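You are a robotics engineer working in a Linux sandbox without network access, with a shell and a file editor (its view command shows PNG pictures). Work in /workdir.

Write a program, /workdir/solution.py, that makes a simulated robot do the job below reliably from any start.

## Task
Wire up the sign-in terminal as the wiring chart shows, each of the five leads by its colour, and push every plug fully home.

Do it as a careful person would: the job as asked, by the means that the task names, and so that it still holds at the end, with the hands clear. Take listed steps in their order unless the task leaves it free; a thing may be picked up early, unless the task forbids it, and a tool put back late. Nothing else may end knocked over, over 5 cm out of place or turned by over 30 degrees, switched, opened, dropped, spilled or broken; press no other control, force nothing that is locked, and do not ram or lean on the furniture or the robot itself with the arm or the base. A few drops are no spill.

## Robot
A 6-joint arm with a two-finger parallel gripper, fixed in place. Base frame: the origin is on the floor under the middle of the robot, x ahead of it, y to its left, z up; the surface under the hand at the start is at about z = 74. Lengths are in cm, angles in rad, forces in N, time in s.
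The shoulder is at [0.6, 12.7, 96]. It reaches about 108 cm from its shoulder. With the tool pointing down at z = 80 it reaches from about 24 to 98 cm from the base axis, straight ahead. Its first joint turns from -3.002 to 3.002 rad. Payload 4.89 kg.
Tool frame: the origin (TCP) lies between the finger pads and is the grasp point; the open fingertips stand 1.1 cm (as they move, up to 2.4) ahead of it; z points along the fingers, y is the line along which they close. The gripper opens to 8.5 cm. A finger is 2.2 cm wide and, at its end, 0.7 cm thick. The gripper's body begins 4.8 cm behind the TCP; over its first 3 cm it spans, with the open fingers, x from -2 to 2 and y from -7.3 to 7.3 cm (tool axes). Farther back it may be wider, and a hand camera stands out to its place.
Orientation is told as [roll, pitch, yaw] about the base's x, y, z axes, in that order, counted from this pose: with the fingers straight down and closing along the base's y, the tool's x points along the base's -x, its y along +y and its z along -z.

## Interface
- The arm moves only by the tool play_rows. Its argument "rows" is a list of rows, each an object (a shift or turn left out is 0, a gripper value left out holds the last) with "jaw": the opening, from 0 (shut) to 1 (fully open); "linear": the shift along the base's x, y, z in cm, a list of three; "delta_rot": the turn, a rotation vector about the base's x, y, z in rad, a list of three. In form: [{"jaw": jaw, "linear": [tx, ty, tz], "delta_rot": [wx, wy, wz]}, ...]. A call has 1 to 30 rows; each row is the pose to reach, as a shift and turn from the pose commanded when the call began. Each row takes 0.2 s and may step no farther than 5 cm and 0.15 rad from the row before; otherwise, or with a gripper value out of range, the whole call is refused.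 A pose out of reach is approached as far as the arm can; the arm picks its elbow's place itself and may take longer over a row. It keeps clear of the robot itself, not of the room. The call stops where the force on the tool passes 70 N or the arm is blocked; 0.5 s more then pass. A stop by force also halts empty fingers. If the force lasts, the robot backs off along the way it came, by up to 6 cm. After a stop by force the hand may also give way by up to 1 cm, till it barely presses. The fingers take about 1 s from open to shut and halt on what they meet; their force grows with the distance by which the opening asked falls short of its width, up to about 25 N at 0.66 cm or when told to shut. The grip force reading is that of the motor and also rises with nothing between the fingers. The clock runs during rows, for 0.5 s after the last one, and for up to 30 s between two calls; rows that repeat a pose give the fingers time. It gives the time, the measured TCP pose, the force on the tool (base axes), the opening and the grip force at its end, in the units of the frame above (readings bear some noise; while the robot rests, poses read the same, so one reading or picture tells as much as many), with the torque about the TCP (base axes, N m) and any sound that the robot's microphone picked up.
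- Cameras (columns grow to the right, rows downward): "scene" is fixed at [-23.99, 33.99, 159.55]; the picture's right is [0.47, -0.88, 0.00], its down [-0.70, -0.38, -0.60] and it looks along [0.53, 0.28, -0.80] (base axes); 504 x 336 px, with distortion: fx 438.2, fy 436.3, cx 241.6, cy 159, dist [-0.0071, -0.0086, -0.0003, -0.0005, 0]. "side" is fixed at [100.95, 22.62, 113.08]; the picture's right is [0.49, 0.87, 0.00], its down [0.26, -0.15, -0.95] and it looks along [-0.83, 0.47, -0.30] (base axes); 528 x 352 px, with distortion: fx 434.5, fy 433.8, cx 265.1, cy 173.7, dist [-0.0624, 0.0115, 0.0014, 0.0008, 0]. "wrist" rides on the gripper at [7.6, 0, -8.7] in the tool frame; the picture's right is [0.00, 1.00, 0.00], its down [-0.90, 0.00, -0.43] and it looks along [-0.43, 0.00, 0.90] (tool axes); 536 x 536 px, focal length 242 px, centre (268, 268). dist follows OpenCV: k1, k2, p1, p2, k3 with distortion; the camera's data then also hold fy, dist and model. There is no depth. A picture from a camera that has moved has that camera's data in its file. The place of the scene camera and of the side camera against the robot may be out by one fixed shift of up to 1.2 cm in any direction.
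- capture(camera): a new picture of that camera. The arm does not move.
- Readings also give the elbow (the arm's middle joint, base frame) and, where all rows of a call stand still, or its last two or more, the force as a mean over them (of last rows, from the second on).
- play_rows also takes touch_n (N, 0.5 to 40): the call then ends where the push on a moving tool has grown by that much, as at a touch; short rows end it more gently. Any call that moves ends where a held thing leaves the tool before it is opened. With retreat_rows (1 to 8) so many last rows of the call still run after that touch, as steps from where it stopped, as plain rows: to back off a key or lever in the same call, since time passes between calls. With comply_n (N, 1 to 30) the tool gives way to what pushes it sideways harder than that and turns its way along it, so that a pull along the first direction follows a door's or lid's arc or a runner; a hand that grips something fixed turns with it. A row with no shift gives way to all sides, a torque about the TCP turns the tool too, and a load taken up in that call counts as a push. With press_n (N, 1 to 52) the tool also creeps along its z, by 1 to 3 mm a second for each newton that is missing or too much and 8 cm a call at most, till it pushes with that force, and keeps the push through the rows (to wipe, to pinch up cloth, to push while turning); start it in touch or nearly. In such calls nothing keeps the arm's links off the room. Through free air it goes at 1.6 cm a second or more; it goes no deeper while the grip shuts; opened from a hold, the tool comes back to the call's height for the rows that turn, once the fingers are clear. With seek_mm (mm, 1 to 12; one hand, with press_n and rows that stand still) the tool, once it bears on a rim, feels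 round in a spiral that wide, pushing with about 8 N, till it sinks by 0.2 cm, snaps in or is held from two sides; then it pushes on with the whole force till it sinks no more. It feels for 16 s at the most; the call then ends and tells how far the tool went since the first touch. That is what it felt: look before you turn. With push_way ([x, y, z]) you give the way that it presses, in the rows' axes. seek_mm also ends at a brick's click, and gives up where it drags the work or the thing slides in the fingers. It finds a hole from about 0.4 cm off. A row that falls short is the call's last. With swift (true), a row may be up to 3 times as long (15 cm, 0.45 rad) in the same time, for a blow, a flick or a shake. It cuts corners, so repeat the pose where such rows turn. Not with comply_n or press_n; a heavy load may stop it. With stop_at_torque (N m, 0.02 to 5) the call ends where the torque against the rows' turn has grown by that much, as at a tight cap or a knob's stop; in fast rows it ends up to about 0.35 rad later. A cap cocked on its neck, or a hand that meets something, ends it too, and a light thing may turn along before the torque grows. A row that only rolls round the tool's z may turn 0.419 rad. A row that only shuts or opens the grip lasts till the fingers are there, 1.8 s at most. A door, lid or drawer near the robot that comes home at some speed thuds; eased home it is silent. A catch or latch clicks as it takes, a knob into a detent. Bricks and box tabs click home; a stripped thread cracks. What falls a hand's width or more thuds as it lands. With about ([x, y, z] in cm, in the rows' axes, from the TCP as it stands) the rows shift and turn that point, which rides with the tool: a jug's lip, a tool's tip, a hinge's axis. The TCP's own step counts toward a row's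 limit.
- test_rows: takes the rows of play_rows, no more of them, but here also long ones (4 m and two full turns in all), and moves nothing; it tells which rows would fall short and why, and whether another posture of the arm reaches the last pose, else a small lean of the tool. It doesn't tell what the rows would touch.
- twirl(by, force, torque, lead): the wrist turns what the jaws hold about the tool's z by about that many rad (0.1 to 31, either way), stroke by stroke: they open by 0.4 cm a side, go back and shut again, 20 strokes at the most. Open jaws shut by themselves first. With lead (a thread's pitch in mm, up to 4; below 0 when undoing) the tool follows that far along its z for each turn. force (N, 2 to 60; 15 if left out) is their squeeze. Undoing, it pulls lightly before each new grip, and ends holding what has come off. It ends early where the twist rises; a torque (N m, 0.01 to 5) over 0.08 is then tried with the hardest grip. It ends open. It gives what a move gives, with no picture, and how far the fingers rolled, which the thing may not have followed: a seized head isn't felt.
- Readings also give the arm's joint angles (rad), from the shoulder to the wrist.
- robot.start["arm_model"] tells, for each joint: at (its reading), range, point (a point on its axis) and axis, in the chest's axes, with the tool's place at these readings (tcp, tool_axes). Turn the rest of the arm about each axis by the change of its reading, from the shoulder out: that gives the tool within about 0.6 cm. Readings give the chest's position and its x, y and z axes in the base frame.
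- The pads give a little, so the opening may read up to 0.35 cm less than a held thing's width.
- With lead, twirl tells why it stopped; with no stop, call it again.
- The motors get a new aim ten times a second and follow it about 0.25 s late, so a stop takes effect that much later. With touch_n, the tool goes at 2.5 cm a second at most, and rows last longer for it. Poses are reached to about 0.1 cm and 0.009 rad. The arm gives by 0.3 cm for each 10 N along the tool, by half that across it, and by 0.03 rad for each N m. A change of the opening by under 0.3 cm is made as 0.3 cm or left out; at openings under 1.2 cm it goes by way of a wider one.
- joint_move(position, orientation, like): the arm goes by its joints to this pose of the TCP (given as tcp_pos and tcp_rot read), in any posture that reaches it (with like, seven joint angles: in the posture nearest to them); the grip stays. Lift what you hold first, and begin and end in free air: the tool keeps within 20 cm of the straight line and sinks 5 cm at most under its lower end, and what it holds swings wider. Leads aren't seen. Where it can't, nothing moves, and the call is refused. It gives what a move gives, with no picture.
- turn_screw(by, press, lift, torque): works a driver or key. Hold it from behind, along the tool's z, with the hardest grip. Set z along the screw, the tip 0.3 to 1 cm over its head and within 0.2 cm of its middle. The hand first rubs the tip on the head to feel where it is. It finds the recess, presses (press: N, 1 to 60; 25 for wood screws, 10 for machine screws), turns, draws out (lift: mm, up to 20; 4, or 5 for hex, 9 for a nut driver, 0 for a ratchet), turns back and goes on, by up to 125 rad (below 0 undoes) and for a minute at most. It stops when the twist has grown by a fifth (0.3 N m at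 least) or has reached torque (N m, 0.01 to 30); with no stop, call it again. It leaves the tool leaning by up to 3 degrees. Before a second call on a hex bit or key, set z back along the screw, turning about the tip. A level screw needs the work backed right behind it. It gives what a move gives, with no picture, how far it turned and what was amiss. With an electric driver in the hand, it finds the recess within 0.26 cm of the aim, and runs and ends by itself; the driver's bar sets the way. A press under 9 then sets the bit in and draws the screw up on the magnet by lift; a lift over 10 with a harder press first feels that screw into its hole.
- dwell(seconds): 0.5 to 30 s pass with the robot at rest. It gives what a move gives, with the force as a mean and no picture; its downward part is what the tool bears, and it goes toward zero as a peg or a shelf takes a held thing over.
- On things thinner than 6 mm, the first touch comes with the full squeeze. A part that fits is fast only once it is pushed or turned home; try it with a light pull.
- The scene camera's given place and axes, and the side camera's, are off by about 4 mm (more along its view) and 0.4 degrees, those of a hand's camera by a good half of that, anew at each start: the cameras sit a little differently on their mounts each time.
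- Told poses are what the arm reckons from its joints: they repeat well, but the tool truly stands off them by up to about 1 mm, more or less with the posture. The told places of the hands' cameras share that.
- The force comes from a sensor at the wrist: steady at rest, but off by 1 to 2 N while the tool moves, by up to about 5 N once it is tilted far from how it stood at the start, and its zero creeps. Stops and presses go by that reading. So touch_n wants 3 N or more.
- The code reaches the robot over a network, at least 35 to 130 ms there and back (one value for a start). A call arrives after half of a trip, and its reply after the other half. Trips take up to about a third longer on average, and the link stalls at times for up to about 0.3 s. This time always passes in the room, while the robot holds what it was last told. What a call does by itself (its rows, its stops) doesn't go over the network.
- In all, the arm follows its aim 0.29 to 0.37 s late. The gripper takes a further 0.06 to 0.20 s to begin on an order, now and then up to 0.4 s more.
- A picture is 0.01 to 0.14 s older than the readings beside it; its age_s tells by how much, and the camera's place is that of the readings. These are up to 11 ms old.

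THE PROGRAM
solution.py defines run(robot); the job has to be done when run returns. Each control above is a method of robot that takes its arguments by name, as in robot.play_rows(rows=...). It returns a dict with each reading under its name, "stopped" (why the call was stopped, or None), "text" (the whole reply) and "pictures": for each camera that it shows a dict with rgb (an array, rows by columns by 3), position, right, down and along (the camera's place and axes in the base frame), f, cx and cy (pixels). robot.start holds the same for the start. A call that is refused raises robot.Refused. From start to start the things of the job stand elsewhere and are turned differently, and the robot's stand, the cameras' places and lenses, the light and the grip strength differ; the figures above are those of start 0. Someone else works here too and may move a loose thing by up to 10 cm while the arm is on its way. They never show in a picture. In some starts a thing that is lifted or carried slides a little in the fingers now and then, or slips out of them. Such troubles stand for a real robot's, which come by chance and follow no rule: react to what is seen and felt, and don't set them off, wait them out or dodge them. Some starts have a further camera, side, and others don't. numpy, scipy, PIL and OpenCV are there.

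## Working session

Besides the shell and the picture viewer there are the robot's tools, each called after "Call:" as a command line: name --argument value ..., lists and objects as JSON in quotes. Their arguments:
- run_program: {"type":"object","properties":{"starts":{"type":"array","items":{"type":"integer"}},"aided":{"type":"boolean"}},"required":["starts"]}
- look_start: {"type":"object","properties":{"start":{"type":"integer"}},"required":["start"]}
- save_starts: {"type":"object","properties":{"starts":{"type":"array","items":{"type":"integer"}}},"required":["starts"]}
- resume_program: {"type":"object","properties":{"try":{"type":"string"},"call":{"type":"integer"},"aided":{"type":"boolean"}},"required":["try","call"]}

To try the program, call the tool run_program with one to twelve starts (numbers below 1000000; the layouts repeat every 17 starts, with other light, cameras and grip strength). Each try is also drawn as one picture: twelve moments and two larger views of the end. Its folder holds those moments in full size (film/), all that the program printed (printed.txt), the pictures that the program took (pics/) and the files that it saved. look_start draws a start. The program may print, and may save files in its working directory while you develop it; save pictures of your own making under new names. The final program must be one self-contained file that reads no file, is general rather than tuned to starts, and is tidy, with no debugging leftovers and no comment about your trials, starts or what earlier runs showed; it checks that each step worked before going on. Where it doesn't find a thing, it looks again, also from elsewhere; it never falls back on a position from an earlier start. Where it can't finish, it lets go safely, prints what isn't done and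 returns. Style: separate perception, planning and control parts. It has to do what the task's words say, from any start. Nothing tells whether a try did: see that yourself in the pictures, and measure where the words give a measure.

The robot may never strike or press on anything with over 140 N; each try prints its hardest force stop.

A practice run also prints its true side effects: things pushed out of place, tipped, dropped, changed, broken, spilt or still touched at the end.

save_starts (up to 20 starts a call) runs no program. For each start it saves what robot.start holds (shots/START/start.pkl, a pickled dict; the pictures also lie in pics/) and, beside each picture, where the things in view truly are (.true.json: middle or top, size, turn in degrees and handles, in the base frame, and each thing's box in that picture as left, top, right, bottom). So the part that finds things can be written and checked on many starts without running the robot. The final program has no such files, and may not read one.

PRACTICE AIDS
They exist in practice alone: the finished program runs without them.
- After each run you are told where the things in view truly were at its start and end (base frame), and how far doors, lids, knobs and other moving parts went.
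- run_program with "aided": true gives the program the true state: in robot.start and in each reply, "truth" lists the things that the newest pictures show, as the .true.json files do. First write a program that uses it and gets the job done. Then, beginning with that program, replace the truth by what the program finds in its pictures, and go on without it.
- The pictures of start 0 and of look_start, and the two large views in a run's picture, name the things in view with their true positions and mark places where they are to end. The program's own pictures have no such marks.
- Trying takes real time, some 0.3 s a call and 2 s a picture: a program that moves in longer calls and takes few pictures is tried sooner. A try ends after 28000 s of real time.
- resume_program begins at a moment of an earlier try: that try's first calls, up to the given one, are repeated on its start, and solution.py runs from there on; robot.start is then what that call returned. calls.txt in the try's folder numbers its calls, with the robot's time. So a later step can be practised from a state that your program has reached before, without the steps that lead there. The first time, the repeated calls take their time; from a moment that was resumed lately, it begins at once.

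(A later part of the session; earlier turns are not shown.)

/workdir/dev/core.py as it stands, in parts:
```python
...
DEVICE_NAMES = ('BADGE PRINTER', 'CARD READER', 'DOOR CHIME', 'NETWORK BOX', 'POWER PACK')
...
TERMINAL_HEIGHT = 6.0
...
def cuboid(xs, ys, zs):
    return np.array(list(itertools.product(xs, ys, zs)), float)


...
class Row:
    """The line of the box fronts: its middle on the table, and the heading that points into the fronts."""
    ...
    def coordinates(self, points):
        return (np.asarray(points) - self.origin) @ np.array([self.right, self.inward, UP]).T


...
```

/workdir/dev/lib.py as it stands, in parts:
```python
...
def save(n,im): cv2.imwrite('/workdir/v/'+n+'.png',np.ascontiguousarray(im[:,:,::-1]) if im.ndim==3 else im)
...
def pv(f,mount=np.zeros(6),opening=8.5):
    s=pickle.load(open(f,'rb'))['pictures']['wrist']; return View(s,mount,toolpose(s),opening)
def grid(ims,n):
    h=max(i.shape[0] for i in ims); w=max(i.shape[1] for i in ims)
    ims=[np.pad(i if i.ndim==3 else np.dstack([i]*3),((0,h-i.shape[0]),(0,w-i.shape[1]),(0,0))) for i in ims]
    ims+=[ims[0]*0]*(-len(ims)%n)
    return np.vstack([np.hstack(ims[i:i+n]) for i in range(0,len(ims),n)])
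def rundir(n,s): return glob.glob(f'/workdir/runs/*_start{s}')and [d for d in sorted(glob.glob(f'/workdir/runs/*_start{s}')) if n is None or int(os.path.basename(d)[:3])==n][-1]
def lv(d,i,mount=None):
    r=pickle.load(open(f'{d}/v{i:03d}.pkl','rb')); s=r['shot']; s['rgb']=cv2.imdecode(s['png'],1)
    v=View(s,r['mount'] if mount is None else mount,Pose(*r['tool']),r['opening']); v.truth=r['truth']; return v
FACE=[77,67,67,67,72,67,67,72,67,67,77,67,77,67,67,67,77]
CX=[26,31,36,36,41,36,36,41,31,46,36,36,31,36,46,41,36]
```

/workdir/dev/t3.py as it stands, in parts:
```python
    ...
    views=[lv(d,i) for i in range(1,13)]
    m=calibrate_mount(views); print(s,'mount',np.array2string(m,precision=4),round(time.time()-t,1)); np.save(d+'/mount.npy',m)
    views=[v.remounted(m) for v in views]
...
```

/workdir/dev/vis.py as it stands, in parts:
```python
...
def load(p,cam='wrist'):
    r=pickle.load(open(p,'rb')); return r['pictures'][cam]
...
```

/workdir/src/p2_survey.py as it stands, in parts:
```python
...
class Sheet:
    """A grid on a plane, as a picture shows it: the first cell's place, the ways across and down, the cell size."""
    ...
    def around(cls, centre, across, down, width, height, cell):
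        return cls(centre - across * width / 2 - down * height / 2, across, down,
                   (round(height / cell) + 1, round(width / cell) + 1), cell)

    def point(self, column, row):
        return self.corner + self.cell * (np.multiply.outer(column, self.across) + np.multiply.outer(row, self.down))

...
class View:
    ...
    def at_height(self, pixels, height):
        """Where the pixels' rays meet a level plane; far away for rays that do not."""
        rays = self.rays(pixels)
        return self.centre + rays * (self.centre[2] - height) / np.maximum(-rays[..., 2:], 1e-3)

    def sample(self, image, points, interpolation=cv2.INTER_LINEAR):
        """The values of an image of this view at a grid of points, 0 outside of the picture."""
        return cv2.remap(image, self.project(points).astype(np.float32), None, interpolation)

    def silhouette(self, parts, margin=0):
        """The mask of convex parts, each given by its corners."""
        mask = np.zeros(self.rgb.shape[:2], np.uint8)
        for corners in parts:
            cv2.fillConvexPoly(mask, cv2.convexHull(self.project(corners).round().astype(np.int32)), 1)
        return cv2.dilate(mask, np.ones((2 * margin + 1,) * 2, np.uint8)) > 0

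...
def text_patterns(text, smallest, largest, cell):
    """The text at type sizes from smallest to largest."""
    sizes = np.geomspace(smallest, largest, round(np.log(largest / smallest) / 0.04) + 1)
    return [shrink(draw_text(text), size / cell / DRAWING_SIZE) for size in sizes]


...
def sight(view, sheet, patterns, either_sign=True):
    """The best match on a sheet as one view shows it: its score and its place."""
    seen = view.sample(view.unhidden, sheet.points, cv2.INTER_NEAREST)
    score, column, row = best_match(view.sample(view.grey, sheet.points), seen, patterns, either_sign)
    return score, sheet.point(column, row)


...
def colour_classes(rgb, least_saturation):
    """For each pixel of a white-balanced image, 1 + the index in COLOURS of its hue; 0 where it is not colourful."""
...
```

```bash
cd /workdir && cat > dev/t1.py <<'E'
from lib import *
ims=[]
for s in (0,12):
    d=rundir(8,s); m=np.load(d+'/mount.npy'); views=[lv(d,i,m) for i in range(1,16)]
    row=Row(np.array([CX[s],FACE[s],74.]),np.pi/2)
    tops = Sheet.around(row.point(0, 4, TERMINAL_HEIGHT), row.right, -row.inward, 110, 13, 0.1)
    for i,v in enumerate(views):
        if v.centre[2]>92:
            out=[]
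            for dev in DEVICE_NAMES:
                pats=text_patterns(dev.replace(' ', '\n'), 0.8, 2.3, tops.cell)
                sc=[sight(v,tops,[p]) for p in pats]; k=int(np.argmax([x[0] for x in sc]))
                out.append('%.2f u%5.1f s%.2f'%(sc[k][0],row.coordinates(sc[k][1])[0],np.geomspace(.8,2.3,len(pats))[k]))
            print(s,i,' | '.join(out))
            if s==0: ims.append(v.sample(v.rgb,tops.points)//(2-v.sample(v.unhidden,tops.points)[...,None]))
save('a',grid(ims,1))
E
cd dev && python t1.py
```

```text
0 0 0.74 u 35.0 s0.83 | 0.91 u-19.2 s1.30 | 0.89 u 18.4 s1.30 | 0.93 u 26.5 s0.87 | 0.89 u 34.9 s1.20
0 1 0.67 u-19.3 s1.25 | 0.92 u-19.4 s1.30 | 0.91 u 18.6 s1.30 | 0.64 u  2.0 s0.80 | 0.59 u -4.8 s1.20
0 2 0.85 u-32.1 s1.96 | 0.94 u-19.5 s1.30 | 0.61 u-20.1 s0.80 | 0.61 u-30.8 s0.87 | 0.58 u-17.4 s0.80
0 9 0.72 u 35.3 s0.83 | 0.61 u 35.6 s0.80 | 0.81 u 18.2 s1.30 | 0.61 u 35.1 s0.80 | 0.89 u 35.3 s1.25
0 10 0.71 u-19.1 s1.25 | 0.93 u-19.1 s1.30 | 0.87 u 18.3 s1.30 | 0.57 u -5.1 s0.80 | 0.58 u-19.0 s1.47
0 11 0.72 u 34.8 s0.80 | 0.94 u-19.4 s1.30 | 0.92 u 18.6 s1.30 | 0.94 u 26.3 s0.87 | 0.73 u 26.2 s0.87
0 12 0.66 u-19.5 s1.25 | 0.93 u-19.5 s1.30 | 0.65 u -0.6 s0.87 | 0.67 u  3.8 s0.94 | 0.63 u-19.4 s0.83
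0 13 0.92 u-32.9 s1.88 | 0.91 u-19.3 s1.30 | 0.91 u 18.4 s1.25 | 0.93 u 26.6 s0.90 | 0.91 u 35.0 s1.20
0 14 0.63 u 10.1 s0.83 | 0.58 u 10.1 s0.83 | 0.90 u 18.3 s1.30 | 0.92 u 26.8 s0.87 | 0.72 u  5.5 s0.83
12 0 0.73 u 35.2 s0.83 | 0.87 u-19.3 s1.30 | 0.91 u 18.5 s1.30 | 0.94 u 26.7 s0.90 | 0.85 u 35.1 s1.20
12 1 0.67 u-19.4 s1.25 | 0.93 u-19.4 s1.30 | 0.89 u 18.7 s1.30 | 0.78 u 26.3 s0.80 | 0.70 u 26.3 s0.87
12 2 0.83 u-32.1 s1.96 | 0.94 u-19.5 s1.30 | 0.60 u-30.8 s0.80 | 0.61 u-30.9 s0.87 | 0.60 u-19.4 s1.47
12 9 0.74 u 35.4 s0.83 | 0.65 u 35.3 s0.87 | 0.86 u 18.2 s1.30 | 0.62 u 35.2 s0.80 | 0.86 u 35.2 s1.20
12 10 0.71 u-19.2 s1.25 | 0.90 u-19.3 s1.30 | 0.86 u 18.4 s1.30 | 0.59 u -3.9 s0.80 | 0.58 u-19.2 s1.47
12 11 0.75 u 35.0 s0.80 | 0.92 u-19.4 s1.30 | 0.91 u 18.7 s1.30 | 0.93 u 26.5 s0.87 | 0.71 u 26.3 s0.87
12 12 0.66 u-19.4 s1.20 | 0.89 u-19.5 s1.30 | 0.65 u 18.7 s1.25 | 0.71 u-19.2 s0.83 | 0.69 u-19.4 s0.80
12 13 0.93 u-32.9 s1.88 | 0.93 u-19.4 s1.30 | 0.95 u 18.4 s1.30 | 0.95 u 26.7 s0.87 | 0.89 u 35.1 s1.20
12 14 0.55 u 10.9 s0.83 | 0.54 u -7.3 s0.94 | 0.89 u 18.3 s1.30 | 0.91 u 26.8 s0.87 | 0.73 u 10.8 s0.83
```

View /workdir/v/a.png

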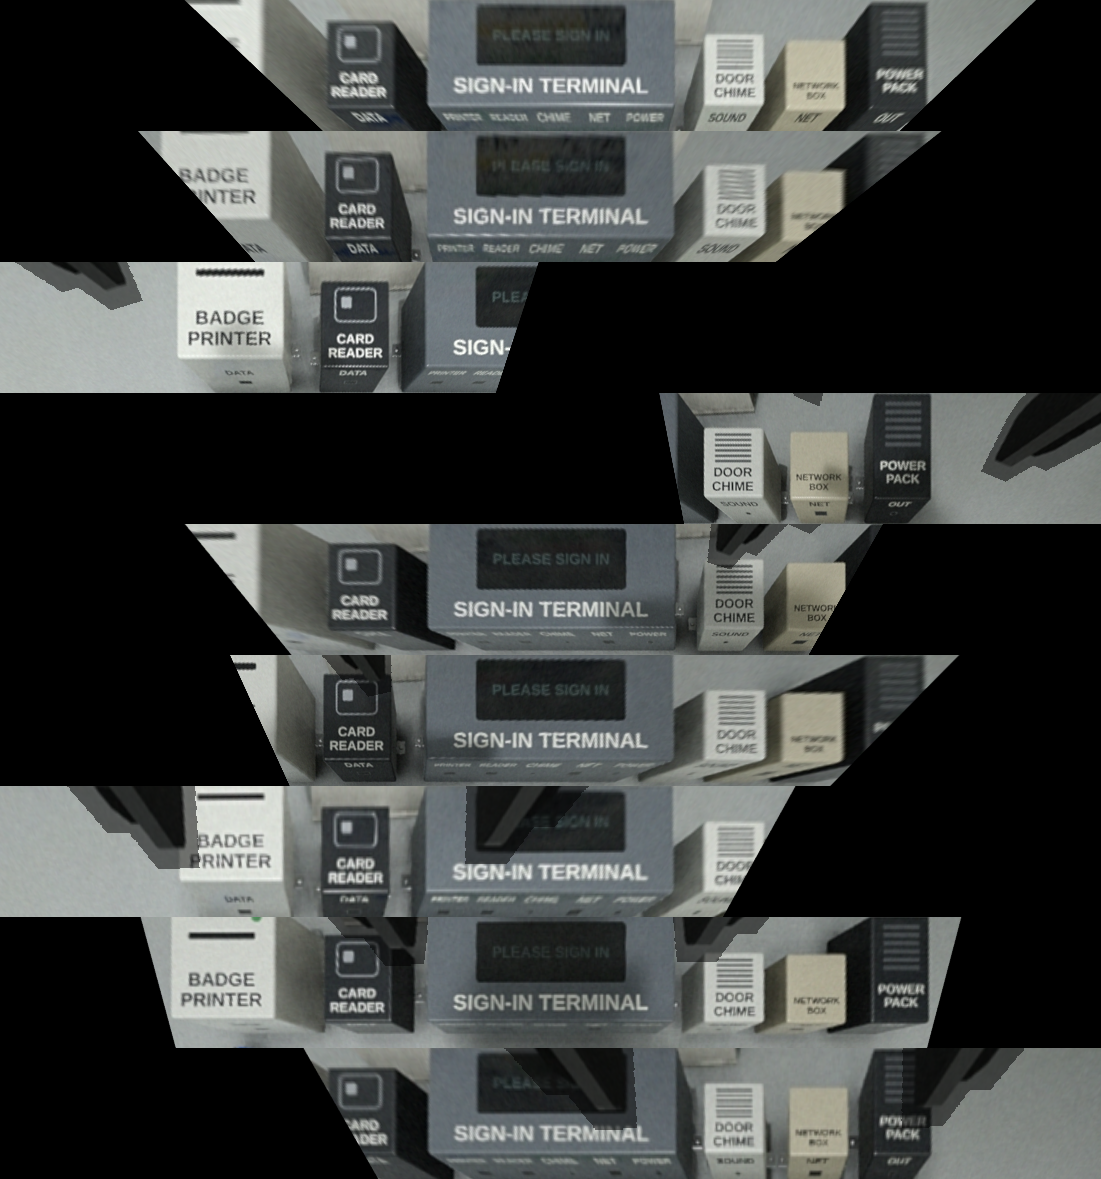

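```bash
cd /workdir && cat > dev/t4.py <<'E'
from lib import *
PAL=np.array([[255,255,255],[255,0,0],[230,200,0],[0,200,0],[0,0,255],[0,0,0],[190,190,220]],np.uint8)
def segment(view,row,blocks):
    known=(view.unhidden>0)&~view.silhouette(blocks,2)
    inward=row.coordinates(view.at_height(view.pixels,row.table))[...,1]
    known&=(inward>-42)&(inward<12)
    rgb=cv2.GaussianBlur(view.rgb.astype(np.float32),(0,0),0.6)
    rgb/=np.maximum(np.median(rgb[known],axis=0),1)
    size=int(3.2*view.focal/(view.centre[2]-row.table))|1
    value=np.where(known,rgb.max(2),3)
    ground=cv2.morphologyEx(np.where(known,rgb.min(2),3),cv2.MORPH_CLOSE,cv2.getStructuringElement(cv2.MORPH_ELLIPSE,(size,size)))
    rel=rgb/np.clip(ground,.3,1.5)[...,None]
    classes=colour_classes(rel,0.3)
    classes[(classes==0)&(rel.max(2)<0.58)]=5
    classes[~known]=6
    return classes,rel
if __name__=='__main__':
    ims=[]
    for s,i in ((0,13),(7,15),(9,13),(12,15),(16,13),(7,7),(9,12),(12,4)):
        d=rundir(8,s); v=lv(d,i,np.load(d+'/mount.npy')); row=Row(np.array([CX[s],FACE[s],74.]),np.pi/2)
        blocks=[row.point(0,0,0)+cuboid((-37,-26),(0,12),(0,7.5)),row.point(0,0,0)+cuboid((-37,40),(0,12),(0,6))]
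        t=time.time();c,rel=segment(v,row,blocks); print(time.time()-t)
        ims+=[v.rgb[:300,:],PAL[c][:300,:]]
    save('a',grid(ims,4))
E
cd dev && python t4.py
```

```text
0.11531305313110352
0.09996628761291504
0.12448382377624512
0.09423041343688965
0.10142135620117188
0.21869969367980957
0.13670802116394043
0.203629732131958
```

View /workdir/v/a.png

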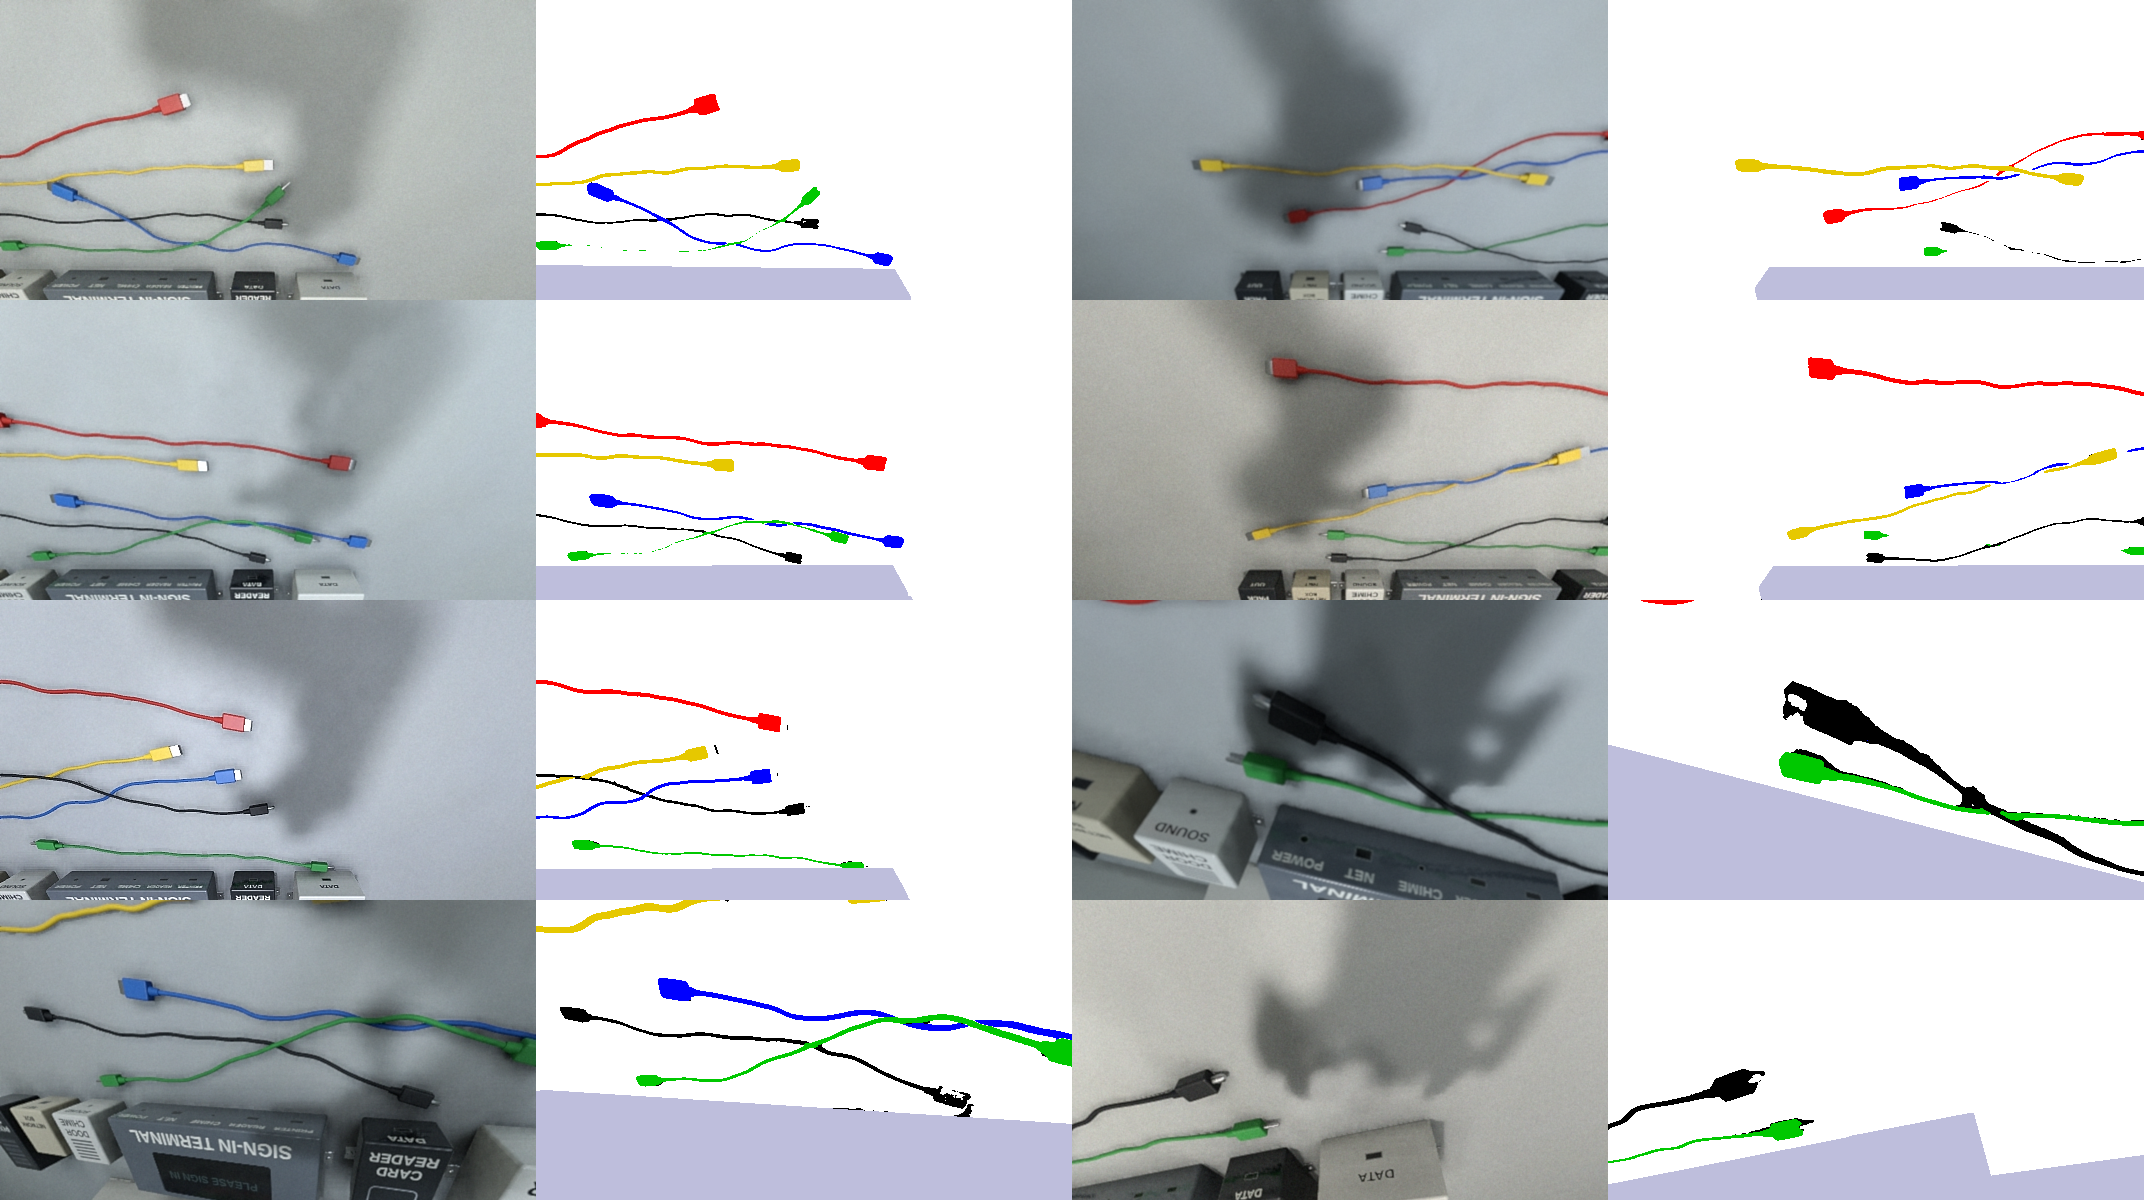

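```bash
cd /workdir && cat > dev/t1.py <<'E'
from lib import *
ims=[]
for t in ('r1','y1'):
    for k in ('pre','grip','lift','front','seek'):
        v=pv(f'/workdir/runs/007_start0/{t}_{k}.pkl')
        y0=195 if k=='pre' else 260
        ims.append(cv2.resize(v.rgb[y0:y0+110,228:308],None,fx=4,fy=4,interpolation=cv2.INTER_CUBIC))
save('a',grid(ims,5))
E
cd dev && python t1.py
```

```text
(no output)
```

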